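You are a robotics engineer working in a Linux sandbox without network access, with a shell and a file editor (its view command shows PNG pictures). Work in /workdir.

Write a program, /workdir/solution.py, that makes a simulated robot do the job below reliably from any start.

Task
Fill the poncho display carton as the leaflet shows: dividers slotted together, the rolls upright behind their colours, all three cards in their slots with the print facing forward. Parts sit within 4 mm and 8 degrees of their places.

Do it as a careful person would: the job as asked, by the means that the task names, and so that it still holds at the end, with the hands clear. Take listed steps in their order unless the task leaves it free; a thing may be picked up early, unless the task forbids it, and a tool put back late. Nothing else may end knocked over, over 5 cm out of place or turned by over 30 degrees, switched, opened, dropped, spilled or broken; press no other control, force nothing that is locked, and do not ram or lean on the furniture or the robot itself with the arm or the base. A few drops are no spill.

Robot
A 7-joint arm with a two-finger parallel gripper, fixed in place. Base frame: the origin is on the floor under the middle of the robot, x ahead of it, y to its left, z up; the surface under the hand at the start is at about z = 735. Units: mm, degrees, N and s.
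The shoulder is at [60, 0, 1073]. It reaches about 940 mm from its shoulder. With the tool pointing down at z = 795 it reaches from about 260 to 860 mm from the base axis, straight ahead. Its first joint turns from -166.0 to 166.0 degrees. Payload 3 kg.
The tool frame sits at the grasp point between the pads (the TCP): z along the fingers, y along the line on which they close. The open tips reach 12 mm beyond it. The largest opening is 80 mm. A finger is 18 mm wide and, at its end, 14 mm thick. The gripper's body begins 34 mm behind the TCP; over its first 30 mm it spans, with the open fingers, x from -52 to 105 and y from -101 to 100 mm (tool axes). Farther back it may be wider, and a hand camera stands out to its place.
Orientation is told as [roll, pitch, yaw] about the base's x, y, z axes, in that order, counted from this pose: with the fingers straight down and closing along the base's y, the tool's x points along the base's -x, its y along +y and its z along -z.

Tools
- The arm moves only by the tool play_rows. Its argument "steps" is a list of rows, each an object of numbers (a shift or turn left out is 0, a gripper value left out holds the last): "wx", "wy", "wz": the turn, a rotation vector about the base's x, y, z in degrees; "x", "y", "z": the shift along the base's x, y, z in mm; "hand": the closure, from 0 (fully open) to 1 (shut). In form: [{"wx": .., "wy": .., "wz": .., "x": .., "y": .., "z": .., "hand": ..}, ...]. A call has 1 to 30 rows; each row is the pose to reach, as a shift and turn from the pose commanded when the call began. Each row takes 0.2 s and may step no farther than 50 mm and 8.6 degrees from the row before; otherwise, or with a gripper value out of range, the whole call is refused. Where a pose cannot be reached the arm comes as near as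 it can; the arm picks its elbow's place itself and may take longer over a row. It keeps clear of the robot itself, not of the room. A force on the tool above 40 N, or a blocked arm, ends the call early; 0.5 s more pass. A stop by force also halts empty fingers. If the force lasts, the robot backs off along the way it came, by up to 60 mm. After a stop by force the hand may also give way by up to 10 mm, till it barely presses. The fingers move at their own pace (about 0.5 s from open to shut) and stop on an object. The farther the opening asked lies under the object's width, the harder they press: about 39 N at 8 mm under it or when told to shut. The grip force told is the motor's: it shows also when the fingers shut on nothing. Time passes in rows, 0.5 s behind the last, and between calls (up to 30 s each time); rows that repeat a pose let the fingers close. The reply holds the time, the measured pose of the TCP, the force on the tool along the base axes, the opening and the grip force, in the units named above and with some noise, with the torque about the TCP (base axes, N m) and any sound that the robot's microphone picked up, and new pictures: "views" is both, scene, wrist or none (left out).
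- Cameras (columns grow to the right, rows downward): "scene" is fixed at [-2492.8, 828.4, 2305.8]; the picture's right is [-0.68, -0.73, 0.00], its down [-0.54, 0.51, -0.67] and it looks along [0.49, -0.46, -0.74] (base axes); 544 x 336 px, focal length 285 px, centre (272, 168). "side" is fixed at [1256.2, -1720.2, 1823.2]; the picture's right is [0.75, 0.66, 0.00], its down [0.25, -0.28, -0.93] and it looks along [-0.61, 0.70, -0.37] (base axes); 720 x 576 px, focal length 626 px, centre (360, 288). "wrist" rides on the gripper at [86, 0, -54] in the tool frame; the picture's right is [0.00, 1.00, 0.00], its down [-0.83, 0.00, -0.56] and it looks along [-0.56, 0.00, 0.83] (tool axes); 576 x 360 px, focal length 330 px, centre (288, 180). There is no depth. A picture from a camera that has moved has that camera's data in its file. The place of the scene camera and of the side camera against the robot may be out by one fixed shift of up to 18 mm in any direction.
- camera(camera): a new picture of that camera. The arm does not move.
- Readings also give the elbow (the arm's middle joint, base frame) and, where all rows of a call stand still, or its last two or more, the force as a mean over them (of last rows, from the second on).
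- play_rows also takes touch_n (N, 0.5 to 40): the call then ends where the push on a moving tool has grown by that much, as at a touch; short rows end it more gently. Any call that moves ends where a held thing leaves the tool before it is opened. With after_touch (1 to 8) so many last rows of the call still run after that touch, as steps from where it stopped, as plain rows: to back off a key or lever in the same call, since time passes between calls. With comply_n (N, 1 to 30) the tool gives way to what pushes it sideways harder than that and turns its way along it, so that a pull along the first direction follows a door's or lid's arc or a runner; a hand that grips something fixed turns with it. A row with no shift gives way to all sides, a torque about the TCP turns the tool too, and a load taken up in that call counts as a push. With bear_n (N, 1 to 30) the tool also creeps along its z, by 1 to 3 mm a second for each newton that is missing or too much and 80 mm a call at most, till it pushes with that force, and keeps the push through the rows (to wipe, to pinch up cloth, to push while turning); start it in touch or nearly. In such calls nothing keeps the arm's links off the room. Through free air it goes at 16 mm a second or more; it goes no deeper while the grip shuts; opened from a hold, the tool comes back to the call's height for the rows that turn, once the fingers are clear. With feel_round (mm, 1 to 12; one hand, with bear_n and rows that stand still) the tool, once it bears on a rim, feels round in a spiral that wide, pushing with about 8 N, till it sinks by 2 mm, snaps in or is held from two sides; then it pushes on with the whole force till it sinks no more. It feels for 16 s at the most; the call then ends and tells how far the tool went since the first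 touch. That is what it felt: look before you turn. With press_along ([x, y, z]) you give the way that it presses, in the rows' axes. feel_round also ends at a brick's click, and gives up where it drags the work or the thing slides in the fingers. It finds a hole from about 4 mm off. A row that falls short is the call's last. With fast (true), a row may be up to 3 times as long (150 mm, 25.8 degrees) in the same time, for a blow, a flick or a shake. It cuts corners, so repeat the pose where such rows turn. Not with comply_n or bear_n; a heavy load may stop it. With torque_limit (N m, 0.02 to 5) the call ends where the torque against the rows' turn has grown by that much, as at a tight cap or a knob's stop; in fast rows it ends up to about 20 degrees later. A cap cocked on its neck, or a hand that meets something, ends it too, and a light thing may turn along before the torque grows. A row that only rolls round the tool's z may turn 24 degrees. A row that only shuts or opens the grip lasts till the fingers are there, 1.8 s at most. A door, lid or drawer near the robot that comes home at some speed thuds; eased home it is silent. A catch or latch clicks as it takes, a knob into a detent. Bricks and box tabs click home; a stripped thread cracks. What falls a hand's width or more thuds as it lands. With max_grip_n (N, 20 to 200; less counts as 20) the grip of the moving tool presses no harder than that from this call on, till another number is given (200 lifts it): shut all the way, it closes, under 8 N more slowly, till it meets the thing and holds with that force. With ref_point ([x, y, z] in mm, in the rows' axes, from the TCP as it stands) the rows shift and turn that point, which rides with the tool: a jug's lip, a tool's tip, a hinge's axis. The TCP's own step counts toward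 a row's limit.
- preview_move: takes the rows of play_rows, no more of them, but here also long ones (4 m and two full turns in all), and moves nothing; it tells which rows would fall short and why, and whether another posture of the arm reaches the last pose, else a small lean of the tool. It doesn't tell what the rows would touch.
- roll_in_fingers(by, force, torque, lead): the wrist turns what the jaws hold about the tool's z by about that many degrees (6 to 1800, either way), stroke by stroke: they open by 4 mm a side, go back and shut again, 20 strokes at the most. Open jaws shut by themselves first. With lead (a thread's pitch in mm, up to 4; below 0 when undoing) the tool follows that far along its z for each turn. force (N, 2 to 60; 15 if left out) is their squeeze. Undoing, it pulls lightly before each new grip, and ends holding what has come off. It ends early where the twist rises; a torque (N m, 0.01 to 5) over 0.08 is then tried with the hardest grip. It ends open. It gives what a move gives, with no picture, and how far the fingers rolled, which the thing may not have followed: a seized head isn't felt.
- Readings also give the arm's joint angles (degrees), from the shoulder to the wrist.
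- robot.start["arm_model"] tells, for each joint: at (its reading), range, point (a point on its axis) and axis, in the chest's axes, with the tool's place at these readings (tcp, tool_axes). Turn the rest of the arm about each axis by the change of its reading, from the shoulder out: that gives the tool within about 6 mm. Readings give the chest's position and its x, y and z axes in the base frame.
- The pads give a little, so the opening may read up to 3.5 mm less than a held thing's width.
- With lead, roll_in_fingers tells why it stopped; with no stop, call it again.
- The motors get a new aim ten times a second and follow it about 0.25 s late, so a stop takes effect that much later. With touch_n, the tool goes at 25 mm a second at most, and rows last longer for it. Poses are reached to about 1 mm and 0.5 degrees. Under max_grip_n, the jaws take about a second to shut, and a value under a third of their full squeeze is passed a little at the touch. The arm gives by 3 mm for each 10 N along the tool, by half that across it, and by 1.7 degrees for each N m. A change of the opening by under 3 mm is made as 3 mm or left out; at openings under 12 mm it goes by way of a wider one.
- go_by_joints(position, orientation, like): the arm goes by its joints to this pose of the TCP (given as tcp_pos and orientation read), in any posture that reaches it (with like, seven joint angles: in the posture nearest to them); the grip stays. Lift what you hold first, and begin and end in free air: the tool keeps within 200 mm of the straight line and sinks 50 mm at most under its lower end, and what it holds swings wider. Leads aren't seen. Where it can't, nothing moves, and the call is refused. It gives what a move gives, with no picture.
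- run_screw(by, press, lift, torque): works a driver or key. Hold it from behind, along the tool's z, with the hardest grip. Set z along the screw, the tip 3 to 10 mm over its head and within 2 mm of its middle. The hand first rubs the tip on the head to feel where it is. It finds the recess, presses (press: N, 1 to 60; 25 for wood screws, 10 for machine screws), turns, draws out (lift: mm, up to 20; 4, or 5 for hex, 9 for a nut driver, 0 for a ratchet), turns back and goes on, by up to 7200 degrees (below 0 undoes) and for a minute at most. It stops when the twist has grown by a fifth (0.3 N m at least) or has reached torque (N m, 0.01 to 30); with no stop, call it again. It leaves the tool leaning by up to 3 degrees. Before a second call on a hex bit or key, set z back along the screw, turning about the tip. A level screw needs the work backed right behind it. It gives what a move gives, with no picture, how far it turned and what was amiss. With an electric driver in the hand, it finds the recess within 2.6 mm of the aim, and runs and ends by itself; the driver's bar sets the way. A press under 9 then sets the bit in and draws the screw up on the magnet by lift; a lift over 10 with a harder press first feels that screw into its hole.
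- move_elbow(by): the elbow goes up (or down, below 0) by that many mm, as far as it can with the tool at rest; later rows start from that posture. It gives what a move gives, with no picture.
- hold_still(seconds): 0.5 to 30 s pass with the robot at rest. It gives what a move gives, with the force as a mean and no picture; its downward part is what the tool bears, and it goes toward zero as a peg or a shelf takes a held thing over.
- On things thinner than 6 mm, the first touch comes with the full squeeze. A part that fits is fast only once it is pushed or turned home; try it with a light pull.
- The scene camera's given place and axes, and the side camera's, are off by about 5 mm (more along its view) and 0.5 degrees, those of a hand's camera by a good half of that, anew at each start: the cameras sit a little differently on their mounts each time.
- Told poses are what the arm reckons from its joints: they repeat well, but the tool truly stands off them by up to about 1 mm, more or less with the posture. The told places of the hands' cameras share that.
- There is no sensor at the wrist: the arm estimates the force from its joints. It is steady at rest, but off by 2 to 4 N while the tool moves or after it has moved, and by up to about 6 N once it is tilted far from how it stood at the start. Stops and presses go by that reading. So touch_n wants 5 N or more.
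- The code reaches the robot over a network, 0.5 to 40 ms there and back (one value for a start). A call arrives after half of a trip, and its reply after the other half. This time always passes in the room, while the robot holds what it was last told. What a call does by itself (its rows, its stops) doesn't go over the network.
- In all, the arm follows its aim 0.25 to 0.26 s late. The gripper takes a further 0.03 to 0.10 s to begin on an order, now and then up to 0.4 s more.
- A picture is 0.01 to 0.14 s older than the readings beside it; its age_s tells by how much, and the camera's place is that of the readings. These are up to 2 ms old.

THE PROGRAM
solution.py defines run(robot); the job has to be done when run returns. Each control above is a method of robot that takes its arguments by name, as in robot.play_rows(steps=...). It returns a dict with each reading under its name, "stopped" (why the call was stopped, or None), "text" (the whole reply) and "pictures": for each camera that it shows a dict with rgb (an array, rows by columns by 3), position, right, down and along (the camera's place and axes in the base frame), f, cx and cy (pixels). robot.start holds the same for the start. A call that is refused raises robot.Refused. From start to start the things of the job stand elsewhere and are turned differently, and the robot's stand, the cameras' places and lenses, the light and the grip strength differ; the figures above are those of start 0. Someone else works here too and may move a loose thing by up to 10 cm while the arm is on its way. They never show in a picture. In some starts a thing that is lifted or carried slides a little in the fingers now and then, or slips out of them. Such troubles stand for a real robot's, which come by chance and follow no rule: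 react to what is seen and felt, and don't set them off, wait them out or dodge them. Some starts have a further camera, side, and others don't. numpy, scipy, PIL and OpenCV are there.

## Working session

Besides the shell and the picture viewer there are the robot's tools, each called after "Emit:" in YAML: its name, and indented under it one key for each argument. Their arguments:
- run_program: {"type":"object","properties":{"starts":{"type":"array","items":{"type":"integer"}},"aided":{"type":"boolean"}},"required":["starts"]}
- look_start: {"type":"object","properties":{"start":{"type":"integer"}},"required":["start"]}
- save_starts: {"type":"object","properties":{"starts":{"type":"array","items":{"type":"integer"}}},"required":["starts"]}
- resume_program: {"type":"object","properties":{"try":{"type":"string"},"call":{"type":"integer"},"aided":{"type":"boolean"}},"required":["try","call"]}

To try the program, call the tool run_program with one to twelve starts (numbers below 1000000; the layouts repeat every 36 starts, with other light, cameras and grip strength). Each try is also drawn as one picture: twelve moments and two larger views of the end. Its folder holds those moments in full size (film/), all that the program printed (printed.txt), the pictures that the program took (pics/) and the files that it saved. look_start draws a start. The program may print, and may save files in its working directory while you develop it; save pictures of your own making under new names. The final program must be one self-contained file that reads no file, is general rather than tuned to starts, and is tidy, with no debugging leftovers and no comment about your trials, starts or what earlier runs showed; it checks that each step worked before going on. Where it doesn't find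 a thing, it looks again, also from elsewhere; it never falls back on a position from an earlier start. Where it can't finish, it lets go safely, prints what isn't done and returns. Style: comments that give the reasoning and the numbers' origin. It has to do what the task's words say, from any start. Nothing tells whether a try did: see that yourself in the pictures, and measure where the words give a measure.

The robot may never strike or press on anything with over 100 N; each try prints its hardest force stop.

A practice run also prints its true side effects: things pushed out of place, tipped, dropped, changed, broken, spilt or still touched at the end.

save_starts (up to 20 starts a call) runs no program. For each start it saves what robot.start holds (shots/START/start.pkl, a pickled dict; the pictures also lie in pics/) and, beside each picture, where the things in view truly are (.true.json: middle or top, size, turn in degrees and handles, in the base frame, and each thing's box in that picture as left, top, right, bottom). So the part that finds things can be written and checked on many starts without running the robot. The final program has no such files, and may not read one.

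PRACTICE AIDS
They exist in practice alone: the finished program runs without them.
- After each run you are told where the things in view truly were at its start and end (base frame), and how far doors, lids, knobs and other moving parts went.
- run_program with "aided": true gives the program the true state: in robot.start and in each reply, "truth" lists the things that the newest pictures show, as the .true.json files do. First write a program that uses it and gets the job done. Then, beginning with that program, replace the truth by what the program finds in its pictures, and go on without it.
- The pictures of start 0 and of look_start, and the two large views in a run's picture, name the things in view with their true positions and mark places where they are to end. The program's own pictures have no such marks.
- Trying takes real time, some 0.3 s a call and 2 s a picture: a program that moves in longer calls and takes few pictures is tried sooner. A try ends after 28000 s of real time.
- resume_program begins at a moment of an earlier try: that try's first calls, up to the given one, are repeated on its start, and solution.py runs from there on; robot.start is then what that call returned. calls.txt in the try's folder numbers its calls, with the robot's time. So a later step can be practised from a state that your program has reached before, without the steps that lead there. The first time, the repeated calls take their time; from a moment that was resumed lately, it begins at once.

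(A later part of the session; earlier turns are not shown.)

```bash
cd /workdir; ls; ls dev src; wc -l src/*.py; cat dev/build.sh; cat src/a_base.py
```

```text
__pycache__
dev
pics
runs
shots
solution.py
src
start0
dev:
base.py
build.sh
cal0.py
calx.py
hdr.py
inhand.py
kin.py
layouts.py
lib.py
m.py
mont.py
moved.py
ortho.py
plan.py
sheets.py
sum.py
x_drop.py

src:
a_base.py
b_find.py
c_job.py
exp1.py
z_dev.py
  356 src/a_base.py
   93 src/b_find.py
  430 src/c_job.py
   47 src/exp1.py
   41 src/z_dev.py
  967 total
#!/bin/bash
cd /workdir; cat src/a_base.py src/b_find.py src/c_job.py $1 src/z_dev.py > solution.py; python3 -m py_compile solution.py
from collections import namedtuple

import cv2
import numpy as np
from scipy.optimize import least_squares
from scipy.spatial.transform import Rotation

RIM = 63.0
TABLE_TO_MAT = 11.0
CAMERA_IN_TOOL = np.array([86.0, 0.0, -54.0])
CAMERA_TILT = 34.2
SHOULDER = np.array([60.0, 0.0, 1073.0])
STRETCH_LIMIT = 710.0
DOWN = np.diag([-1.0, 1.0, -1.0, 1.0])


class Trouble(Exception):
    """A step did not work out; the text says which."""


class Lost(Trouble):
    """The held thing has left the fingers."""


# ---------------------------------------------------------------- geometry

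def pose(x=0.0, y=0.0, z=0.0, rx=0.0, ry=0.0, rz=0.0):
    """A 4 x 4 pose: turned about x, y, z in that order (degrees), then shifted."""
    T = np.eye(4)
    T[:3, :3] = Rotation.from_euler('xyz', [rx, ry, rz], degrees=True).as_matrix()
    T[:3, 3] = x, y, z
    return T


def apply(T, points):
    return np.asarray(points, float) @ T[:3, :3].T + T[:3, 3]


def inverse(T):
    return np.linalg.inv(T)


def unit(vector):
    return np.asarray(vector, float) / np.linalg.norm(vector)


def wrap(angle, middle=0.0):
    return (angle - middle + 180.0) % 360.0 - 180.0 + middle


def heading(T):
    return np.degrees(np.arctan2(T[1, 0], T[0, 0]))


def raised(T, by):
    return pose(z=by) @ T


def difference(start, goal):
    """The shift and the rotation vector (degrees) from one pose to another."""
    return goal[:3, 3] - start[:3, 3], Rotation.from_matrix(goal[:3, :3] @ start[:3, :3].T).as_rotvec(degrees=True)


def between(start, goal, part):
    shift, turn = difference(start, goal)
    T = pose(*(start[:3, 3] + part * shift))
    T[:3, :3] = Rotation.from_rotvec(part * turn, degrees=True).as_matrix() @ start[:3, :3]
    return T


def nearest_on_path(path, T):
    options = []
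    for start, goal in zip(path, path[1:]):
        way = goal[:3, 3] - start[:3, 3]
        options.append(between(start, goal, np.clip(way @ (T - start)[:3, 3] / (way @ way + 1e-9), 0, 1)))
    return min(options, key=lambda option: np.linalg.norm((option - T)[:3, 3]))


# ---------------------------------------------------------------- the arm

def wrist_of(tool):
    """How far the arm has to stretch for a tool pose, and the last joint's angle there."""
    to_shoulder = apply(inverse(tool), SHOULDER) + [0, 0, 210.4]
    stretch = np.hypot(np.hypot(*to_shoulder[:2]) - 88.0, to_shoulder[2])
    return stretch, wrap(-np.degrees(np.arctan2(to_shoulder[1], to_shoulder[0])), -45.0)


def reachable(tool):
    stretch, last_joint = wrist_of(tool)
    return stretch <= STRETCH_LIMIT and -203.0 <= last_joint <= 115.0


def within_reach(tool):
    """The pose, drawn toward the shoulder on its level as far as it takes to reach it."""
    inward = unit([*(SHOULDER - tool[:3, 3])[:2], 0.0])
    for distance in range(0, 200, 5):
        nearer = pose(*(distance * inward)) @ tool
        if wrist_of(nearer)[0] <= STRETCH_LIMIT:
            break
    return nearer


def room_for(tool, opening, points):
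    """The least distance between the hand and some points."""
    seen = apply(inverse(tool), points)
    seen[:, 1] = np.abs(seen[:, 1])
    pad = opening / 2
    boxes = (((-9, pad, -8), (9, pad + 15, 12)), ((-11, pad, -34), (11, pad + 24, -8)),
             ((-52, 0, -120), (33, 101, -34)), ((33, 0, -120), (105, 50, -38)))
    return min(np.linalg.norm(np.maximum(low - seen, seen - high).clip(0), axis=1).min() for low, high in boxes)


class Arm:
    """Moves the tool to poses given in the base frame and takes the wrist camera's pictures."""

    def __init__(self, robot):
        self.robot = robot
        self.mount = np.eye(4)
        self.held_width = None
        self.note(robot.start)
        self.aim = self.tool

    def note(self, reply):
        self.reply = reply
        self.tool = pose(*reply['tcp_pos'], *reply['orientation']) @ DOWN
        self.opening = reply['gripper_width']
        self.stopped = reply.get('stopped')

    def check_hold(self):
        left = 'left the tool' in (self.stopped or '')
        if left:
            self.aim = self.tool
        if self.held_width is not None and (left or self.opening < 0.6 * self.held_width):
            self.held_width = None
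            raise Lost('it slipped out of the fingers')

    def move(self, *path, step=40.0, opening=None, rest=0, **options):
        """Go through the poses in straight lines. False if the robot stopped on the way."""
        poses, last = [], self.aim
        for goal in path:
            shift, turn = difference(last, goal)
            count = int(max(np.linalg.norm(shift) / step, np.linalg.norm(turn) / 7.0)) + 1
            poses += [between(last, goal, part) for part in np.arange(1, count + 1) / count]
            last = goal
        poses += [last] * rest
        for first in range(0, len(poses), 30):
            batch, rows = poses[first:first + 30], []
            for T in batch:
                values = np.concatenate(difference(self.aim, T)).tolist()
                rows.append(dict(zip(('x', 'y', 'z', 'wx', 'wy', 'wz'), values)))
                if opening is not None:
                    rows[-1]['hand'] = 1.0 - opening / 80.0
            self.note(self.robot.play_rows(steps=rows, **options))
            self.aim = nearest_on_path([self.aim] + batch, self.tool) if self.stopped else batch[-1]
            self.check_hold()
            if self.stopped:
                return False
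        return True

    def swing(self, goal):
        """Go by the joints, through free air, into the posture with the elbow upright."""
        wrist = apply(goal, [0, 0, -210.4]) - SHOULDER
        like = [np.degrees(np.arctan2(wrist[1], wrist[0])), 20, 0, 110, 0, 55, wrist_of(goal)[1]]
        turn = Rotation.from_matrix((goal @ DOWN)[:3, :3]).as_euler('xyz', degrees=True)
        try:
            self.note(self.robot.go_by_joints(position=goal[:3, 3].tolist(), orientation=turn.tolist(),
                                              like=[float(angle) for angle in like]))
        except self.robot.Refused:
            log('REFUSED')
            long_way = abs(like[6] - wrist_of(self.aim)[1]) > 180
            return self.move(between(self.aim, goal, 0.5) @ pose(rz=180 * long_way), goal)
        self.aim = self.tool if self.stopped else goal
        self.check_hold()
        return not self.stopped

    def set_jaws(self, opening, squeeze=200):
        """Open or shut at rest; such a row lasts until the fingers are there."""
        self.held_width = None
        if abs(self.opening - opening) > 1.0:
            self.move(rest=1, opening=opening, max_grip_n=squeeze)

    def grasp(self, width, squeeze):
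        """Shut the jaws; True if they hold something of that width."""
        self.set_jaws(0, squeeze)
        if max(1.0, width - 4.0) < self.opening < width + 2.0:
            self.held_width = self.opening
        return self.held_width is not None

    def view(self):
        return View(self.reply['pictures']['wrist'], self.tool, self.mount)

    def look(self):
        self.move(rest=2, views='wrist')
        return self.view()


# ---------------------------------------------------------------- pictures

class View:
    """One wrist picture, with the camera's pose in the base frame."""

    def __init__(self, picture, tool, mount):
        self.rgb = np.asarray(picture['rgb'], np.float32)
        self.focal = picture['f']
        self.centre = np.array([picture['cx'], picture['cy']]) - 0.5
        axes = np.array([picture['right'], picture['down'], picture['along']]).T
        self.told = pose(*apply(tool, CAMERA_IN_TOOL))
        self.told[:3, :3] = Rotation.from_matrix(axes).as_matrix()
        self.camera = self.told @ mount

    def project(self, points, camera=None):
        seen = apply(inverse(self.camera if camera is None else camera), points)
        return self.centre + self.focal * seen[..., :2] / np.maximum(seen[..., 2:], 1.0)

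    def colours(self, points):
        """The colours at a grid of points; NaN outside the picture."""
        pixels = self.project(points).astype(np.float32)
        flat = pixels.reshape(-1, pixels.shape[-2], 2)
        found = cv2.remap(self.rgb, flat[..., 0], flat[..., 1], cv2.INTER_LINEAR,
                          borderMode=cv2.BORDER_CONSTANT, borderValue=(np.nan,) * 3)
        return found.reshape(*pixels.shape[:-1], 3)

    def plan(self, frame, half_x, half_y, pitch):
        """The picture as a map of the frame's x-y plane: rows along x, columns along y."""
        x, y = (np.arange(-round(half / pitch), round(half / pitch) + 1) * pitch for half in (half_x, half_y))
        grid = np.stack([*np.meshgrid(x, y, indexing='ij'), np.zeros((len(x), len(y)))], -1)
        return self.colours(apply(frame, grid)), x, y

    def on_level(self, pixel, z):
        """Where the ray through a pixel meets the level z."""
        ray = self.camera[:3, :3] @ [*((np.asarray(pixel) - self.centre) / self.focal), 1.0]
        return self.camera[:3, 3] + ray * (z - self.camera[2, 3]) / ray[2]


def looking_at(target, yaw, distance, pitch=0.0):
    """The tool pose that has the target in the middle of the wrist picture."""
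    tool = pose(rz=yaw) @ pose(ry=pitch) @ DOWN
    tilt = np.radians(CAMERA_TILT)
    spot = CAMERA_IN_TOOL + distance * np.array([-np.sin(tilt), 0.0, np.cos(tilt)])
    tool[:3, 3] = target - tool[:3, :3] @ spot
    return tool


def shifted(image, rows, columns):
    """image[r + rows, c + columns] at each place r, c; 0 beyond the border."""
    move = np.float32([[1, 0, -columns], [0, 1, -rows]])
    return cv2.warpAffine(image, move, image.shape[1::-1])


def fall_along(view, frame, spots, across, along, channel, search):
    """Where one colour channel falls most steeply across a line, near each of the spots.

    Gives the offsets along `across` (mm) and the falls (log ratio), 0 where none is seen.
    """
    offsets = np.arange(-search - 1.5, search + 1.55, 0.1)
    grid = (spots[:, None, None] + np.linspace(-1, 1, 7)[:, None, None] * along + offsets[:, None] * across)
    level = view.colours(apply(frame, grid))[..., channel].mean(1)
    whole = np.isfinite(level).all(1)
    level = np.nan_to_num(level)
    slope = -np.gradient(cv2.GaussianBlur(level, (0, 1), 4.0, borderType=cv2.BORDER_REPLICATE), axis=1)
    best = 15 + slope[:, 15:-15].argmax(1)
    index = np.arange(len(spots))
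    fall = np.log((level[index, best - 12] + 10) / (level[index, best + 12] + 10))
    inside = (best > 15) & (best < len(offsets) - 16)
    return offsets[best], np.where(whole & inside, fall, 0.0)


# ---------------------------------------------------------------- the carton

RED, GREEN, BLUE = 0, 1, 2
WHITE_EDGE = 82.0
LINER_EDGE = 111.3


def spot_carton(view, rim_z):
    """The best match of the rim's pattern in a picture: its score and the carton frame."""
    middle = view.on_level(view.centre, rim_z)
    best, pitch = (0.0, None), 2.0
    for yaw in range(0, 180, 2):
        frame = pose(*middle, rz=yaw)
        colours, x, y = view.plan(frame, 400, 400, pitch)
        level = np.log(colours + 10)
        blue, green = level[..., BLUE].copy(), level[..., GREEN] - level[..., RED]
        score = np.inf
        for side in (-1, 1):
            white = np.clip(np.nan_to_num(blue - shifted(blue, 2 * side, 0)), -0.5, 0.5)
            white = cv2.dilate(cv2.blur(white, (105, 1)), np.ones((3, 1)))
            liner = np.clip(np.nan_to_num(green - shifted(green, 0, -2 * side)), -0.5, 0.5)
            liner = cv2.dilate(cv2.blur(liner, (1, 71)), np.ones((1, 3)))
            score = np.minimum(score, np.minimum(shifted(white, side * (WHITE_EDGE - 2) / pitch, 0),
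                                                 shifted(liner, 0, side * (LINER_EDGE + 2) / pitch)))
        row, column = np.unravel_index(score.argmax(), score.shape)
        if score[row, column] > best[0]:
            carton = frame @ pose(x[row], y[column], -RIM)
            facing_away = carton[:2, 0] @ carton[:2, 3] > 0
            best = score[row, column], carton if facing_away else carton @ pose(rz=180)
    return best


def rim_marks(view, carton, search):
    """Pixels on the rim's four sharpest edges, each with its edge's point and direction."""
    marks = []
    for side in (-1, 1):
        edges = (([(side * WHITE_EDGE, v, RIM) for v in np.arange(-105, 106, 10)], (side, 0, 0), (0, 1, 0), BLUE),
                 ([(u, side * LINER_EDGE, RIM) for u in (-70, -60, -50, -40, -13, -4, 4, 13, 40, 50, 60, 70)],
                  (0, side, 0), (1, 0, 0), RED))
        for spots, across, along, channel in edges:
            spots, across, along = np.array(spots, float), np.array(across), np.array(along)
            offset, fall = fall_along(view, carton, spots, across, 4.0 * along, channel, search)
            pixels = view.project(apply(carton, spots + offset[:, None] * across))
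            marks += [(*pixel, *spot, *along) for pixel, spot in zip(pixels[fall > 0.25], spots[fall > 0.25])]
    return np.array(marks).reshape(-1, 8)


def mark_errors(view, camera, frame, marks):
    """How many pixels each mark lies beside its edge."""
    start = view.project(apply(frame, marks[:, 2:5]), camera)
    way = view.project(apply(frame, marks[:, 2:5] + marks[:, 5:]), camera) - start
    off = marks[:, :2] - start
    return (way[:, 0] * off[:, 1] - way[:, 1] * off[:, 0]) / np.linalg.norm(way, axis=1)


def fit_rim(view, carton, searches=(5.0, 2.0), free_height=False):
    """The carton frame that fits one picture of the rim, and how many marks agree with it.

    The count is that of the long or of the short edges, whichever is less.
    """
    for search in searches:
        marks = rim_marks(view, carton, search)
        if len(marks) < 12:
            return carton, 0

        def moved(p):
            return carton @ pose(p[0], p[1], p[3] * free_height, rz=p[2])

        fit = least_squares(lambda p: np.r_[mark_errors(view, view.camera, moved(p), marks), 0.02 * p],
                            np.zeros(4), loss='soft_l1', f_scale=0.3)
        carton = moved(fit.x)
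    return carton, int(marks[np.abs(fit.fun[:-4]) < 0.8, 5:7].sum(0).min())


def fit_mount(views, cartons):
    """The camera's true place on its mount and the carton frame, from several views of the rim."""
    marks = [rim_marks(view, carton, 1.5) for view, carton in zip(views, cartons)]

    def unpack(p):
        return pose(*p[:6]), cartons[0] @ pose(*p[6:9], rz=p[9])

    def errors(p):
        mount, carton = unpack(p)
        return np.concatenate([mark_errors(view, view.told @ mount, carton, seen)
                               for view, seen in zip(views, marks)])

    fit = least_squares(errors, np.zeros(10), loss='soft_l1', f_scale=0.3)
    fit = least_squares(errors, fit.x, loss='cauchy', f_scale=0.4)
    return *unpack(fit.x), np.median(np.abs(fit.fun))
```

```bash
cd /workdir; cat src/b_find.py; cat src/z_dev.py; cat dev/x_drop.py
```

```text
# ---------------------------------------------------------------- rolls

ROLL_RADIUS, ROLL_HEIGHT, CAP_HEIGHT = 23.0, 100.0, 97.8
HUES = {'yellow': (47, 17), 'red': (357, 20), 'blue': (220, 30), 'green': (125, 45)}
Roll = namedtuple('Roll', 'colour place')


def colour_name(rgb):
    hue = cv2.cvtColor(np.float32([[rgb]]), cv2.COLOR_RGB2HSV)[0, 0, 0]
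    return next((name for name, (middle, spread) in HUES.items() if abs(wrap(hue - middle)) < spread), None)


def find_rolls(view, ground, half_x, half_y):
    """The rolls that stand upright on the ground frame's x-y plane, told by their black caps."""
    frame = ground @ pose(z=CAP_HEIGHT)
    colours, x, y = view.plan(frame, half_x + 14, half_y + 14, 1.0)
    chroma = np.nan_to_num(np.ptp(colours, axis=2))
    angles = np.radians(np.arange(0, 360, 30))
    circle = np.c_[np.cos(angles), np.sin(angles)]
    ring = np.sort([shifted(chroma, *(10.0 * way)) for way in circle], axis=0)[2]
    score = cv2.blur((ring - cv2.blur(chroma, (5, 5))) / (ring + 30), (3, 3))
    rolls = []
    while score.max() > 0.3:
        row, column = np.unravel_index(score.argmax(), score.shape)
        cv2.circle(score, (int(column), int(row)), 15, 0, -1)
        middle = np.array([x[row], y[column], 0.0])
        spokes = np.c_[circle, np.zeros(len(circle))]
        names = [colour_name(rgb) for rgb in np.nan_to_num(view.colours(apply(frame, middle + 10.0 * spokes)))]
        colour = max(HUES, key=names.count)
        if names.count(colour) < 10:
            continue
        radii = np.arange(1.5, 10.5, 0.1)
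        for _ in range(2):
            level = np.nan_to_num(view.colours(apply(frame, middle + spokes[:, None] * radii[:, None])).max(2))
            half = (level[:, :5].mean(1) + level[:, -5:].mean(1)) / 2
            edge = radii[0] + 0.1 * (level < half[:, None]).sum(1)
            middle = middle + 2 * (edge[:, None] * spokes).mean(0)
        dark = level[:, 0].mean() < 0.7 * np.median(level[:, -1])
        if dark and 4.2 < edge.mean() < 7.5 and edge.std() < 1.0:
            rolls.append(Roll(colour, apply(ground, middle)))
    return rolls


def roll_shows(view, roll):
    """Whether the cap and the colour round it lie where they should; this also works at a flat angle."""
    sideways = 11.0 * unit(np.cross(roll.place - view.camera[:3, 3], (0, 0, 1)))
    cap, *beside = np.nan_to_num(view.colours(roll.place + [0, 0, CAP_HEIGHT] + np.outer((0, -1, 1), sideways)))
    return all(colour_name(rgb) == roll.colour and np.ptp(cap) < 0.5 * np.ptp(rgb) for rgb in beside)


# ---------------------------------------------------------------- dividers and cards

THICKNESS = 3.0


def outline_score(view, foot, sheet, shifts, gap, leaning=True):
    """How clearly the ends and the top edge of an upright sheet show, for each shift (x, y, 0) of it.

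    The sheet stands along the frame's y with its foot's middle at the origin, and is seen from -x.
    Colours are compared `gap` mm to either side of each edge. With `leaning`, the shift along x
    is that of the top alone.
    """
    def contrast(points, across):
        share = np.ones_like(points)
        if leaning:
            share[:, 0] = points[:, 2] / sheet.height
        spots = shifts[..., None, :] * share + points
        inner, outer = (np.log(view.colours(apply(foot, spots + way * gap * np.array(across))) + 10)
                        for way in (-1, 1))
        return np.nan_to_num(np.abs(inner - outer).max(-1)).clip(0, 0.6).mean(-1)

    heights = (6.0, 26.0) if sheet.tab < sheet.length else (sheet.height - 22, sheet.height - 3)
    score = 1.0
    for side in (-1, 1):
        end, corner = side * sheet.tab / 2, side * sheet.length / 2
        score = score * contrast(np.linspace(*((-THICKNESS / 2, end, z) for z in heights), 8), (0, side, 0))
        score = score * contrast(np.linspace(*((THICKNESS / 2, part * corner, sheet.height)
                                               for part in (0.4, 0.9)), 8), (1, 0, 0))
    return score ** 0.25


def shift_grid(half_x, half_y, pitch):
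    x, y = (np.arange(-half, half + pitch / 2, pitch) for half in (half_x, half_y))
    return np.stack([*np.meshgrid(x, y, indexing='ij'), np.zeros((len(x), len(y)))], -1)


def peak(grid, score):
    """The middle of the highest hill of a score over a grid, and its height."""
    top = np.unravel_index(score.argmax(), score.shape)
    weight = np.maximum(score - 0.8 * score[top], 0) * (np.linalg.norm(grid - grid[top], axis=-1) < 3.0) + 1e-12
    return (grid * weight[..., None]).sum((0, 1)) / weight.sum(), score[top]


# ======== development wrapper ========
import pickle, sys, traceback
np.set_printoptions(precision=2, suppress=True, linewidth=200)
_LOG, _PICS, _N = [], [], [0]
def _fmt(a): return f'{a:.2f}' if isinstance(a, (float, np.floating)) else str(a)
def log(*a): _LOG.append('## ' + ' '.join(map(_fmt, a)))
class _Spy:
    def __init__(s, robot): s._r = robot; s.start = robot.start; s.Refused = robot.Refused
    def __getattr__(s, name):
        f = getattr(s._r, name)
        def call(**kw):
            r = f(**kw); _N[0] += 1
            who = '/'.join(fr.name for fr in traceback.extract_stack()[:-1] if fr.name not in ('run', 'do', '<module>', 'move') and fr.filename == __file__)[-60:]
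            job = _JOB[0]; p = np.array(r.get('tcp_pos', [0, 0, 0]))
            if job is not None and job.carton is not None: p = apply(inverse(job.carton), p)
            k = {a: b for a, b in kw.items() if a not in ('steps', 'position', 'orientation', 'like', 'views')}
            line = f"{_N[0]} t={r.get('time_s')} {who} {k or ''} p={p} F={r.get('contact_force')} w={r.get('gripper_width')} g={r.get('grip_force')} q3={r.get('joint angles', [0]*7)[2]}"
            if r.get('stopped'): line += ' STOP: ' + (r['stopped'][:17] + ' touch' if 'as much as was asked' in r['stopped'] else r['stopped'][:200])
            for l in r.get('text', '').split('\n'):
                if 'sound' in l.lower() or 'heard' in l.lower(): line += ' | ' + l
            if r.get('pictures', {}).get('wrist') is not None:
                q = r['pictures']['wrist']; line += f' PIC {len(_PICS)}'
                _PICS.append(dict(q, rgb=np.asarray(q['rgb'], np.uint8), name=who.replace('/look', '').split('/')[-1], who=who, call=_N[0], tool=pose(*r['tcp_pos'], *r['orientation']) @ DOWN,
                                  width=r['gripper_width'], mount=job.arm.mount, bench=job.carton, truth=r.get('truth')))
            _LOG.append(line)
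            return r
        return call
_JOB = [None]
_init = Job.__init__
def _init2(self, robot): _init(self, robot); _JOB[0] = self
Job.__init__ = _init2
_run = run
def run(robot):
    try: _run(_Spy(robot))
    except Exception: log(traceback.format_exc()); print(traceback.format_exc()[-120:])
    finally:
        open('log.txt', 'w').write('\n'.join(_LOG) + '\n')
        for p in _PICS: p['rgb'] = cv2.imencode('.png', p['rgb'])[1]
        pickle.dump(_PICS, open('pics.pkl', 'wb'))


def drop(self, rng, target_yaw):
    arm = self.arm
    start = arm.aim
    high = self.at_travel_height(start)
    goal = looking_at(apply(self.carton, (0, 0, RIM)), heading(self.carton) + target_yaw, 300)
    f = rng.uniform(0, 1.7)
    if f > 1:
        self.move(high); a, b, f = high, goal, f - 1
    else:
        a, b = start, high
    shift, turn = difference(a, b)
    n = int(max(np.linalg.norm(shift) / 40, np.linalg.norm(turn) / 7)) + 1
    rows = []
    for i in range(1, min(n, int(f * n) + 2) + 1):
        T = between(a, b, i / n)
        rows.append(dict(zip(('x', 'y', 'z', 'wx', 'wy', 'wz'), np.concatenate(difference(arm.aim, T)).tolist())))
        if i > f * n: rows[-1]['hand'] = 1 - (arm.held_width + 10) / 80
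    arm.held_width = None
    arm.note(arm.robot.play_rows(steps=rows)); arm.aim = T
    where = apply(inverse(self.mat), between(a, b, f)[:3, 3])
    log('DROP', where)
    self.travel = TRAVEL
    arm.set_jaws(80)
    for yaw, distance, pitch in ((0, 430, 30), (90, 430, 30), (0, 400, 5), (90, 400, 5)):
        self.look_at(self.mat, (-50, where[1], 0), yaw, distance, pitch)


def do(self):
    rng = np.random.default_rng(int(self.arm.robot.start['pictures']['wrist']['rgb'].sum()))
    self.calibrate(); self.find_mat(); self.survey_rolls()
    log('MAT', list(map(float, self.mat.ravel())))
    k = rng.integers(5)
    for part in DIVIDERS[:k]:
        self.fit(part); self.done.append(part.name)
    sheet = DIVIDERS[k]
    grip, side = self.take_sheet(sheet, self.see_sheet(sheet, self.mat @ sheet.stand, 25))
    log('DROPPING', sheet.name)
    drop(self, rng, wrap(side + heading(sheet.seat), 45))
    self.take_roll(rng.choice(list(HUES)))
    log('DROPPING roll')
    drop(self, rng, 45)
    self.survey_rolls()
    self.take_roll(rng.choice(list(HUES)))
    log('DROPPING roll')
    drop(self, rng, 45)
    sheet = CARDS[rng.integers(3)]
    grip, side = self.take_sheet(sheet, self.see_sheet(sheet, self.mat @ sheet.stand, 25))
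    log('DROPPING', sheet.name)
    drop(self, rng, side)
Job.do = do
```

```bash
cd /workdir; sed -n 1,420p src/c_job.py
```

```text
# ---------------------------------------------------------------- the job

Sheet = namedtuple('Sheet', 'name length height tab depths stand seat')
DIVIDERS = [Sheet(name, length, 56, length, (20, 14), pose(-155 + 43.1 * k, 275), pose(u, v, 4, rz=turn))
            for k, (name, length, u, v, turn) in enumerate((
                ('back long divider', 221, 26.5, 0, 0), ('front long divider', 221, -26.5, 0, 0),
                ('left short divider', 154, 0, 53, -90), ('middle short divider', 154, 0, 0, -90),
                ('right short divider', 154, 0, -53, -90)))]
CARDS = [Sheet('header card', 220, 122, 160, (24, 18, 12), pose(116, 275), pose(84, 0, 33)),
         Sheet('ONE SIZE card', 52, 66, 52, (8,), pose(69, 220), pose(-84, -55, 33)),
         Sheet('NEW card', 52, 66, 52, (8,), pose(69, 330), pose(-84, 55, 33))]
Cell = namedtuple('Cell', 'name colour place')
CELLS = [Cell(f'{row} {colour} roll', colour, (u, v, 4.0))
         for colour, v in zip(HUES, (79.5, 26.5, -26.5, -79.5))
         for row, u in (('back', 53.0), ('middle', 0.0), ('front', -53.0))]
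ROLL_GRIP = 78.0
ROLL_OUTLINE = np.array([(radius * np.cos(angle), radius * np.sin(angle), z)
                         for radius, z in ((23, 45), (23, 60), (23, 74), (23, 87), (15, 96), (5, 100))
                         for angle in np.radians(np.arange(0, 360, 15))])
RIM_OUTLINE = np.array([(u, side * 115, RIM) for side in (-1, 1) for u in range(-90, 91, 10)]
                       + [(side * 90, v, RIM) for side in (-1, 1) for v in range(-110, 111, 10)])
LEAFLET = np.array([(167 + 0.58 * z, v, z) for v in range(-210, 211, 15) for z in range(0, 200, 15)])
TRAVEL = 230.0


def edge_of(sheet, height):
    return np.linspace((0, -sheet.length / 2, height), (0, sheet.length / 2, height), 23)


class Job:
    def __init__(self, robot):
        self.arm = Arm(robot)
        self.carton = None
        self.mat = None
        self.rolls = []
        self.done = []
        self.travel = TRAVEL

    # ------------------------------------------------------------ getting about

    def at_travel_height(self, tool):
        return within_reach(raised(tool, max(0.0, self.carton[2, 3] + self.travel - tool[2, 3])))

    def move(self, *path, **options):
        if not self.arm.move(*path, **options):
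            raise Trouble(f'the arm was {self.arm.stopped}')

    def go(self, tool):
        """Up, across and down to a pose in free air."""
        arm = self.arm
        if arm.aim[2, 3] < self.carton[2, 3] + self.travel - 15:
            self.move(self.at_travel_height(arm.aim))
        high = self.at_travel_height(tool)
        if not arm.swing(high):
            raise Trouble(f'the arm was {arm.stopped}')
        if tool[2, 3] < high[2, 3] - 1:
            self.move(tool)

    def look_at(self, frame, point, yaw, distance, pitch=0.0):
        self.go(looking_at(apply(frame, point), heading(frame) + yaw, distance, pitch))
        return self.arm.look()

    def obstacles(self, but=None):
        places = ([roll.place for roll in self.rolls if roll is not but]
                  + [apply(self.carton, cell.place) for cell in CELLS if cell.name in self.done])
        return np.vstack([apply(self.mat, LEAFLET), apply(self.carton, RIM_OUTLINE)]
                         + [place + ROLL_OUTLINE for place in places])

    def free_spot(self, footprint, grip, opening):
        """A frame on the mat, near the robot, with room for a held thing and for the hand."""
        obstacles = self.obstacles()

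        def merit(spot):
            gaps = np.linalg.norm(apply(spot, footprint)[:, None, :2] - obstacles[::3, :2], axis=2)
            return (min(gaps.min(), 50) + 5 * min(room_for(spot @ grip, opening, obstacles), 10)
                    - np.linalg.norm(spot[:2, 3]) / 100)

        spots = [self.mat @ pose(u, v) for u in range(-145, 60, 25) for v in range(-375, 1, 25)]
        return max((spot for spot in spots if reachable(spot @ grip)), key=merit)

    def let_go(self, opening):
        self.arm.set_jaws(opening)
        self.move(within_reach(raised(self.arm.aim, 40)), step=12)
        self.travel = TRAVEL

    # ------------------------------------------------------------ the carton and the mat

    def find_carton(self):
        arm, rim_z = self.arm, 735.0 + TABLE_TO_MAT + RIM
        azimuth = np.degrees(np.arctan2(arm.tool[1, 3], arm.tool[0, 3]))
        for turn in (0, 30, -30, 60, -60, None):
            view = arm.look()
            carton, agree = fit_rim(view, spot_carton(view, rim_z)[1], free_height=True)
            log('spot', agree)
            if agree >= 16:
                self.carton = carton
                return
            if turn is not None:
                arm.swing(looking_at(apply(pose(rz=azimuth + turn), [610, 0, rim_z]), azimuth + turn, 460, 10))
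        raise Trouble('the carton was not found')

    def calibrate(self):
        for _ in range(3):
            self.find_carton()
            views, cartons = [], []
            for point, yaw, distance, pitch in (((0, 0), -60, 280, 0), ((0, 90), 0, 300, 0), ((0, -90), 0, 300, 0),
                                                ((-110, 0), 90, 300, 0), ((50, 0), 90, 300, 0), ((0, 0), 90, 270, 30),
                                                ((0, 0), 180, 280, 0), ((0, 0), 180, 260, 20)):
                view = self.look_at(self.carton, (*point, RIM), yaw, distance, pitch)
                carton, agree = fit_rim(view, self.carton, (8.0, 3.0, 1.5), True)
                if agree >= 12:
                    views.append(view)
                    cartons.append(carton)
            if len(views) >= 6:
                mount, carton, error = fit_mount(views, cartons)
                log('cal', len(views), error, mount[:3, 3], carton[:3, 3], heading(carton))
                if error < 0.4:
                    self.arm.mount, self.carton = mount, carton
                    return
        raise Trouble('the views of the carton do not agree')

    def follow_carton(self, view, guess):
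        carton, agree = fit_rim(view, guess, (4.0, 1.5))
        log('track', agree, (inverse(self.carton) @ carton)[:2, 3], heading(inverse(self.carton) @ carton))
        if agree >= 8:
            self.carton = carton
        return agree >= 8

    def check_carton(self, yaw):
        for _ in range(2):
            for distance, pitch in ((300, 0), (400, 25)):
                if self.follow_carton(self.look_at(self.carton, (0, 0, RIM), yaw, distance, pitch), self.carton):
                    return
            for side in (0, 60, -60):
                view = self.look_at(self.carton, (0, side, RIM), yaw, 450, 25)
                if self.follow_carton(view, spot_carton(view, self.carton[2, 3] + RIM)[1]):
                    log('CARTON MOVED')
                    break
        raise Trouble('the carton was not found')

    def find_mat(self):
        def match(view, guess, half, pitch):
            grid = shift_grid(half, half, pitch)
            shift, clarity = peak(grid, np.mean([outline_score(view, guess @ sheet.stand, sheet, grid,
                                                               max(1.0, pitch), False) for sheet in DIVIDERS], 0))
            return clarity, guess @ pose(*shift)

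        guess = self.carton
        for wide in (False, True, True):
            if wide:
                view = self.look_at(guess, (-40, 275, 56), 0, 450, 10)
                guess = max((match(view, guess @ pose(rz=turn), 120, 2.0) for turn in range(-20, 21, 2)),
                            key=lambda found: found[0])[1]
            clarity, mat = match(self.look_at(guess, (-40, 275, 56), 0, 330), guess, 12, 0.5)
            log('rack', (inverse(guess) @ mat)[:3, 3], clarity)
            if clarity > 0.28:
                self.mat = mat @ pose(0.5)
                return
        raise Trouble('the dividers were not found')

    # ------------------------------------------------------------ dividers and cards

    def see_sheet(self, sheet, foot, reach):
        """Where along the frame's y the sheet stands upright; None if it does not."""
        self.arm.set_jaws(80)
        for distance, pitch in ((260, 0), (300, 12)):
            view = self.look_at(foot, (0, 0, sheet.height), 0, distance, pitch)
            grid = shift_grid(3 + sheet.height / 15, reach, 0.4)
            shift, clarity = peak(grid, outline_score(view, foot, sheet, grid, 1.0))
            log('sheet', sheet.name.replace(' ', '_'), shift, clarity)
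            if clarity > 0.28:
                return foot @ pose(0, shift[1])
        return None

    def plan_grip(self, sheet, foot):
        """The grip nearest to the middle and to upright that reaches both the stand and the slot."""
        seat, obstacles = self.carton @ sheet.seat, self.obstacles()
        leans = (-3.5,) if sheet is DIVIDERS[-1] else (0.0, -2.5)
        options = [(tilt + shift / 3 - lean - depth / 2 + (side < 0), tilt, shift, lean, depth, side)
                   for tilt in range(0, 48, 3) for shift in range(0, sheet.length // 2 - 12, 6)
                   for lean in leans for depth in sheet.depths for side in (90, -90)]
        for _, tilt, shift, lean, depth, side in sorted(options):
            grip = pose(0, -shift, sheet.height - depth, rx=tilt) @ pose(rz=side) @ DOWN
            leaning = foot @ pose(ry=lean)
            tools = leaning @ grip, raised(seat @ grip, 24)
            if (all(reachable(raised(tool, up)) for tool in tools for up in (0, 25))
                    and all(room_for(tool, 3, obstacles) > 2 for tool in tools)
                    and room_for(grip, 20, edge_of(sheet, sheet.height)) > 3):
                log('grip', sheet.name, tilt, side, lean, shift, depth)
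                return grip, leaning, side
        raise Trouble(f'the {sheet.name} is out of reach')

    def take_sheet(self, sheet, foot):
        arm = self.arm
        grip, foot, side = self.plan_grip(sheet, foot)
        tool = foot @ grip
        arm.set_jaws(18 + sheet.height / 5 if 'card' in sheet.name else 22)
        aside = pose(*(foot[:3, 0] * (-15 if sheet is DIVIDERS[-1] else 0)))
        above = tool @ pose(z=-46)
        self.go(within_reach(aside @ tool @ pose(z=-70)))
        self.move(aside @ above, above, tool, touch_n=8)
        if not arm.grasp(THICKNESS, 40):
            raise Trouble(f'the fingers missed the {sheet.name}')
        arm.look()  # dev
        shift, turn = difference(grip, inverse(foot) @ arm.tool)
        grip = pose(0, *(grip[1:3, 3] + shift[1:]), rx=turn[0]) @ pose(*-grip[:3, 3]) @ grip
        self.travel = TRAVEL + sheet.height / 3
        self.move(foot @ pose(z=16) @ inverse(foot) @ tool, step=6)
        self.move(within_reach(aside @ foot @ pose(z=40) @ inverse(foot) @ tool), step=15)
        return grip, side

    def level_on_mat(self, sheet, grip):
        """Stand the held sheet on the mat, which squares it up in the fingers and shows how far it has slid."""
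        standing = self.free_spot(edge_of(sheet, 0), grip, 3) @ grip
        self.go(raised(standing, 45))
        self.arm.move(raised(standing, -12), step=3, touch_n=12)
        slid = (self.arm.tool - standing)[2, 3]
        log('levelled', slid)
        return raised(grip, slid)

    def enter_slot(self, sheet, grip, across):
        """One attempt to lower the sheet into its slot; gives how far the hand stopped over its seat."""
        arm, seat = self.arm, self.carton @ sheet.seat
        slot_depth, corner = RIM - sheet.seat[2, 3], pose(0, -sheet.tab / 2)
        tip, inward = np.degrees(min(14 / sheet.tab, 0.12)), min(3.0, sheet.tab / 50)

        def at(height, along, tip=0.0):
            return (seat @ pose(across, along, slot_depth) @ corner @ pose(rx=tip) @ inverse(corner)
                    @ pose(z=height) @ grip)

        seated, obstacles = at(-slot_depth, -0.7), self.obstacles()
        lowest = next((up for up in range(-6, 24) if room_for(raised(seated, up), 14, obstacles) > 2), 24)
        deepest = lowest - slot_depth
        self.go(at(60, inward, tip))
        self.move(at(35, inward, tip))
        arm.look()  # dev
        entered = arm.move(at(-4, inward, tip), at(-4, -1.5, tip), at(max(-16, deepest), -1.0, tip),
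                           at(max(-22, deepest), -0.7), step=3, touch_n=8)
        if entered and deepest < -22:
            arm.move(raised(seated, lowest), step=4, touch_n=9)
        short = (arm.tool - seated)[2, 3]
        log('seated', sheet.name.replace(' ', '_'), across, lowest, entered, short, apply(inverse(seat) @ arm.tool @ inverse(grip), (0, 0, 0)))
        arm.look()  # dev
        if entered and short < max(lowest + 3, 12):
            return short
        log('MISSED')
        self.move(raised(arm.aim, slot_depth + 30 - short), step=8)
        return None

    def insert_sheet(self, sheet, grip, side):
        for across in (0.0, 0.0, -0.6, 0.6, 0.0, -1.2, 1.2, -1.8, 1.8):
            self.check_carton(wrap(side + heading(sheet.seat), 45))
            short = self.enter_slot(sheet, grip, across)
            if short is not None:
                return short
            grip = self.level_on_mat(sheet, grip)
        raise Trouble(f'the {sheet.name} does not go into its slot')

    def press_home(self, sheet):
        """Press on the sheet's top with the fingertips; gives how high it stands over its seat."""
        arm, top = self.arm, self.carton @ sheet.seat @ pose(z=sheet.height + 12)
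        touching = top @ (pose(7, rz=90) if 'short' in sheet.name else pose()) @ DOWN
        arm.set_jaws(0, 20)
        self.go(within_reach(raised(touching, 32)))
        arm.move(raised(touching, 32), raised(touching, -6), step=3, touch_n=7)
        high = (arm.tool - touching)[2, 3]
        log('pressed', high)
        self.move(within_reach(raised(touching, 35)))
        return high

    def fit_sheet(self, sheet):
        foot = self.see_sheet(sheet, self.mat @ sheet.stand, 25)
        if foot is None:
            log('SHEET GONE')
            for yaw in (0, 90):  # dev
                self.look_at(self.mat, (-40, 200, 0), yaw, 480, 20)  # dev
            raise Trouble(f'the {sheet.name} is not in its stand')
        for _ in range(3):
            high = self.insert_sheet(sheet, *self.take_sheet(sheet, foot))
            self.let_go(14)
            if abs(high) > 1.5:
                high = self.press_home(sheet)
            if abs(high) < 3.0:
                return
            log('NOT HOME')
            foot = raised(self.carton @ sheet.seat, high)
        raise Trouble(f'the {sheet.name} does not go home')

    # ------------------------------------------------------------ rolls

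    def survey_rolls(self):
        self.arm.set_jaws(80)
        missing = sum(cell.name not in self.done for cell in CELLS)
        self.rolls = []
        for point, yaw, distance, pitch in (((-30, -270), 0, 350, 12), ((-30, -240), 90, 430, 25),
                                            ((-30, -60), 0, 430, 20)):
            view = self.look_at(self.mat, (*point, ROLL_HEIGHT), yaw, distance, pitch)
            for roll in find_rolls(view, self.mat @ pose(-20, -130), 260, 380):
                u, v, _ = apply(inverse(self.carton), roll.place)
                known = any(np.linalg.norm(roll.place - other.place) < 30 for other in self.rolls)
                if not known and (abs(u) > 90 or abs(v) > 115):
                    self.rolls.append(roll)
            log('rolls', len(self.rolls), 'filled', 12 - missing)
            if len(self.rolls) >= missing:
                return

    def filled_cells(self):
        """The cells in which an upright roll of the right colour is seen."""
        self.arm.set_jaws(80)
        rolls = []
        for yaw, distance, pitch in ((90, 330, 25), (0, 380, 25)):
            view = self.look_at(self.carton, (0, 0, RIM), yaw, distance, pitch)
            self.follow_carton(view, self.carton)
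            rolls += find_rolls(view, self.carton @ pose(z=4), 70, 95)
            seen = [cell.name for cell in CELLS
                    if any(roll.colour == cell.colour and np.linalg.norm(roll.place - apply(self.carton, cell.place)) < 10
                           for roll in rolls)]
            log('cells', len(seen))
            if len(seen) == len(CELLS):
                break
        return seen

    def roll_grip(self, roll):
        """The most upright grip for a roll that is within reach and leaves the hand room."""
        obstacles = self.obstacles(but=roll)
        for lean in sorted(range(-36, 37, 4), key=abs):
            options = []
            for yaw in range(-135, 225, 15):
                tool = (pose(*roll.place, rz=heading(self.mat) + yaw)
                        @ pose(z=ROLL_GRIP + min(abs(lean) / 3, 5), ry=lean) @ DOWN)
                if reachable(tool) and reachable(raised(tool, 30)):
                    room = room_for(tool, 60, obstacles)
                    if room > 2:
                        options.append((min(room, 8) - abs(yaw - 45) / 90, yaw, tool))
            if options:
                return max(options)[2], lean
        return None, None

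    def take_roll(self, colour):
        """Pick up a roll of that colour. Gives the tool's pose against the roll's foot."""
        arm = self.arm
        options = [(roll, *self.roll_grip(roll)) for roll in self.rolls if roll.colour == colour]
        options = [option for option in options if option[1] is not None]
        if not options:
            log('ROLL GONE')
            for yaw in (0, 90):  # dev
                self.look_at(self.mat, (-40, -200, 0), yaw, 480, 20)  # dev
            raise Trouble(f'no {colour} roll stands within reach')
        roll, tool, lean = min(options, key=lambda option: (abs(option[2]), np.linalg.norm(option[0].place)))
        arm.set_jaws(60)
        self.go(within_reach(tool @ pose(z=-85)))
        view = arm.look()
        near = [seen.place for seen in find_rolls(view, pose(*roll.place), 8, 8) if seen.colour == colour]
        place = near[0] if near else roll.place
        if np.linalg.norm(place - roll.place) > 4 or not (near or roll_shows(view, roll)):
            raise Trouble(f'the {colour} roll has been moved')
        log('roll', colour, lean, place - roll.place)
        tool = pose(*(place - roll.place)) @ tool
        self.move(tool @ pose(z=-42))
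        self.move(tool, touch_n=8)
        if not arm.grasp(2 * ROLL_RADIUS, 25):
            raise Trouble(f'the fingers missed the {colour} roll')
        self.rolls = [other for other in self.rolls if other is not roll]
        self.move(raised(tool, 30), step=15)
        return inverse(pose(*place, rz=heading(self.mat))) @ tool, lean

    def set_roll_down(self, grip):
        standing = self.free_spot(ROLL_OUTLINE[:24], grip, 60) @ grip
        self.go(raised(standing, 25))
        self.arm.move(raised(standing, -6), step=5, touch_n=8)
        self.let_go(60)

    def fit_roll(self, cell):
        arm = self.arm
        for _ in range(3):
            grip, lean = self.take_roll(cell.colour)
            if not lean:
                break
            self.set_roll_down(grip)
            self.survey_rolls()
        else:
            raise Trouble(f'the {cell.name} cannot be taken from above')
        for _ in range(3):
            self.check_carton(45)
            seated = self.carton @ pose(*cell.place, rz=45) @ pose(z=ROLL_GRIP) @ DOWN
            self.move(raised(seated, 125), raised(seated, 78))
            arm.look()  # dev
            touched = not arm.move(raised(seated, -5), touch_n=9, step=6)
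            short = (arm.tool - seated)[2, 3]
            log('placed', cell.colour, touched, short)
            if short < 20:
                return self.let_go(54)
            log('MISSED')
        raise Trouble(f'the {cell.name} does not go into its cell')

    # ------------------------------------------------------------ all of it

    def fit(self, part):
        is_roll = isinstance(part, Cell)
        for attempts_left in (2, 1, 0):
            try:
                return self.fit_roll(part) if is_roll else self.fit_sheet(part)
            except Trouble as trouble:
                log('TROUBLE', part.name, trouble)
                if self.arm.held_width or not attempts_left:
                    raise
            self.arm.look()  # dev
            self.let_go(60 if is_roll else 22)
            if is_roll:
                if part.name in self.filled_cells():
                    return
                self.survey_rolls()

    def do(self):
        self.calibrate()
        self.find_mat()
        self.survey_rolls()
        for part in DIVIDERS + CELLS + CARDS:
```

```bash
cd /workdir; sed -n 420,440p src/c_job.py; cat dev/lib.py dev/m.py dev/sum.py; ls runs | tail -40; ls runs | wc -l; du -sh runs; df -h /workdir | tail -1
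```

```text
        for part in DIVIDERS + CELLS + CARDS:
            self.fit(part)
            self.done.append(part.name)
        filled = self.filled_cells()
        cards = [card.name for card in CARDS if self.see_sheet(card, self.carton @ card.seat, 4) is not None]
        log('FINAL', len(filled), len(cards))
        self.look_at(self.carton, (0, 0, RIM), 0, 330)


def run(robot):
    Job(robot).do()
import sys,pickle,json,time,glob; sys.path.insert(0,'src'); sys.path.insert(0,'dev')
import numpy as np,cv2
from mont import mont
np.set_printoptions(precision=2,suppress=True,linewidth=170)
def load(run): return pickle.load(open(f'runs/{run}/pics.pkl','rb'))
def load(run):
    P=pickle.load(open(f'runs/{run}/pics.pkl','rb'))
    for p in P:
        if p['rgb'].ndim<3: p['rgb']=cv2.imdecode(p['rgb'],1)
    return P
import sys; sys.path.insert(0,'dev')
from lib import *
# usage: m.py cols scale run:i,j,a-b [run:...]
ims=[];lab=[]
for a in sys.argv[3:]:
    run,idx=a.split(':'); P=load(run); I=[]
    for x in idx.split(','):
        I+=list(range(int(x.split('-')[0]),int(x.split('-')[1])+1)) if '-' in x[1:] else [int(x)]
    for i in I:
        if i<len(P): ims.append(P[i]['rgb']); lab.append(f"{run.split('start')[1]}/{i} {P[i]['name']}")
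mont(ims,int(sys.argv[1]),'/tmp/m.png',float(sys.argv[2]),labels=lab)
import sys,re,glob
# short summary of runs
for d in [x for a in sys.argv[1:] for x in sorted(glob.glob(f'/workdir/runs/{a}*'),key=lambda x:int(x.split('start')[1]))]:
    try: L=open(d+'/log.txt').read().split('\n')
    except Exception: print(d,'no log'); continue
    out=[]; last=''; lastw=None
    for l in L:
        if l.startswith('## '):
            w=l[3:].split()
            num=[float(x) for x in re.findall(r'-?\d+\.?\d*',l)]
            if w[0]=='cal':
                if num[0]<8 or num[1]>0.3: out.append(f'cal{w[1]}/{w[2]}')
            elif w[0]=='track':
                if num[0]<8 or max(map(abs,num[1:3]))>3: out.append(f'track({num[0]:.0f},{num[1]},{num[2]})')
            elif w[0]=='seated':
                nm=w[1][:3] if 'card' in w[1] else w[1][0]+w[1].split('_')[1][0]
                if 'card' in w[1] or abs(num[2])>1.5: out.append(f"{nm}:{num[2]:.0f}"+(f'@{num[0]}' if num[0] else '')+(f'({num[3]:.1f},{num[4]:.1f})' if 'False' in l else ''))
            elif w[0]=='placed':
                if abs(num[0])>2: out.append(f'{w[1]}:{num[0]:.0f}')
            elif w[0]=='pressed': out.append(f'p{num[0]:.1f}')
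            elif w[0]=='grip':
                if num[0] or num[3]: out.append(f'g{num[0]:.0f}/{num[1]:.0f}/{num[3]:.0f}/{num[4]:.0f}')
            elif w[0]=='roll':
                if num[0]: out.append(f'lean{num[0]:.0f}')
            elif w[0]=='sheet':
                if num[-1]<0.33 or abs(num[1])>1.5: out.append(f'sheet({w[1]},{num[0]},{num[1]},{num[-1]})')
            elif w[0]=='rolls':
                if num[0]+num[1]!=12: out.append(l[3:])
            elif w[0]=='rack':
                if num[-1]<0.33: out.append(l[3:])
            elif w[0]=='cells':
                if num[0]!=12: out.append(l[3:])
            elif w[0]=='spot': pass
            elif w[0]=='MISSED': out.append(f'X[{last}]')
            elif w[0]=='levelled': out.append(f'L{num[0]:.1f}')
            else: out.append(f'[{last}] '+l[3:90])
        elif re.match(r'\d+ t=',l):
            last=l.split()[0]
            g=float(re.search(r' g=(\S+)',l)[1]); wd=float(re.search(r' w=(\S+)',l)[1])
            if g<8 and (1<wd<5 or 40<wd<47) and 'set_jaws' not in l and 'take_sheet/go' not in l and lastg>8: out.append(f"[{last} soft z={re.search(r'p=.(.*?)]',l)[1].split()[2]}]")
            lastg=g
            if 'STOP' in l and 'touch' not in l.split('STOP')[1]: out.append(f"[{last} {l.split()[2].split('/',1)[-1]} {re.search(r'p=.*?]',l)[0]} w={wd} {l.split('STOP: ')[1][:45]}]")
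            elif '|' in l: out.append(f"[{last} {l.split('|',1)[1][:80]}]")
        elif l and not l.startswith(' '): out.append(l[:150])
    print(d.split('/')[-1],last,' '.join(out))
009_start12
009_start19
009_start28
009_start32
010_start0
011_start0
012_start1
012_start2
012_start3
012_start4
012_start5
012_start6
013_start13
013_start16
013_start19
013_start3
013_start35
013_start7
014_start36
014_start39
014_start43
014_start45
014_start47
014_start49
014_start52
014_start55
014_start56
014_start58
014_start63
014_start66
015_start100
015_start101
015_start102
015_start103
015_start104
015_start105
015_start106
015_start107
015_start108
015_start109
48
2.1G	runs
/dev/vda        252G  3.7G   78G   5% /
```

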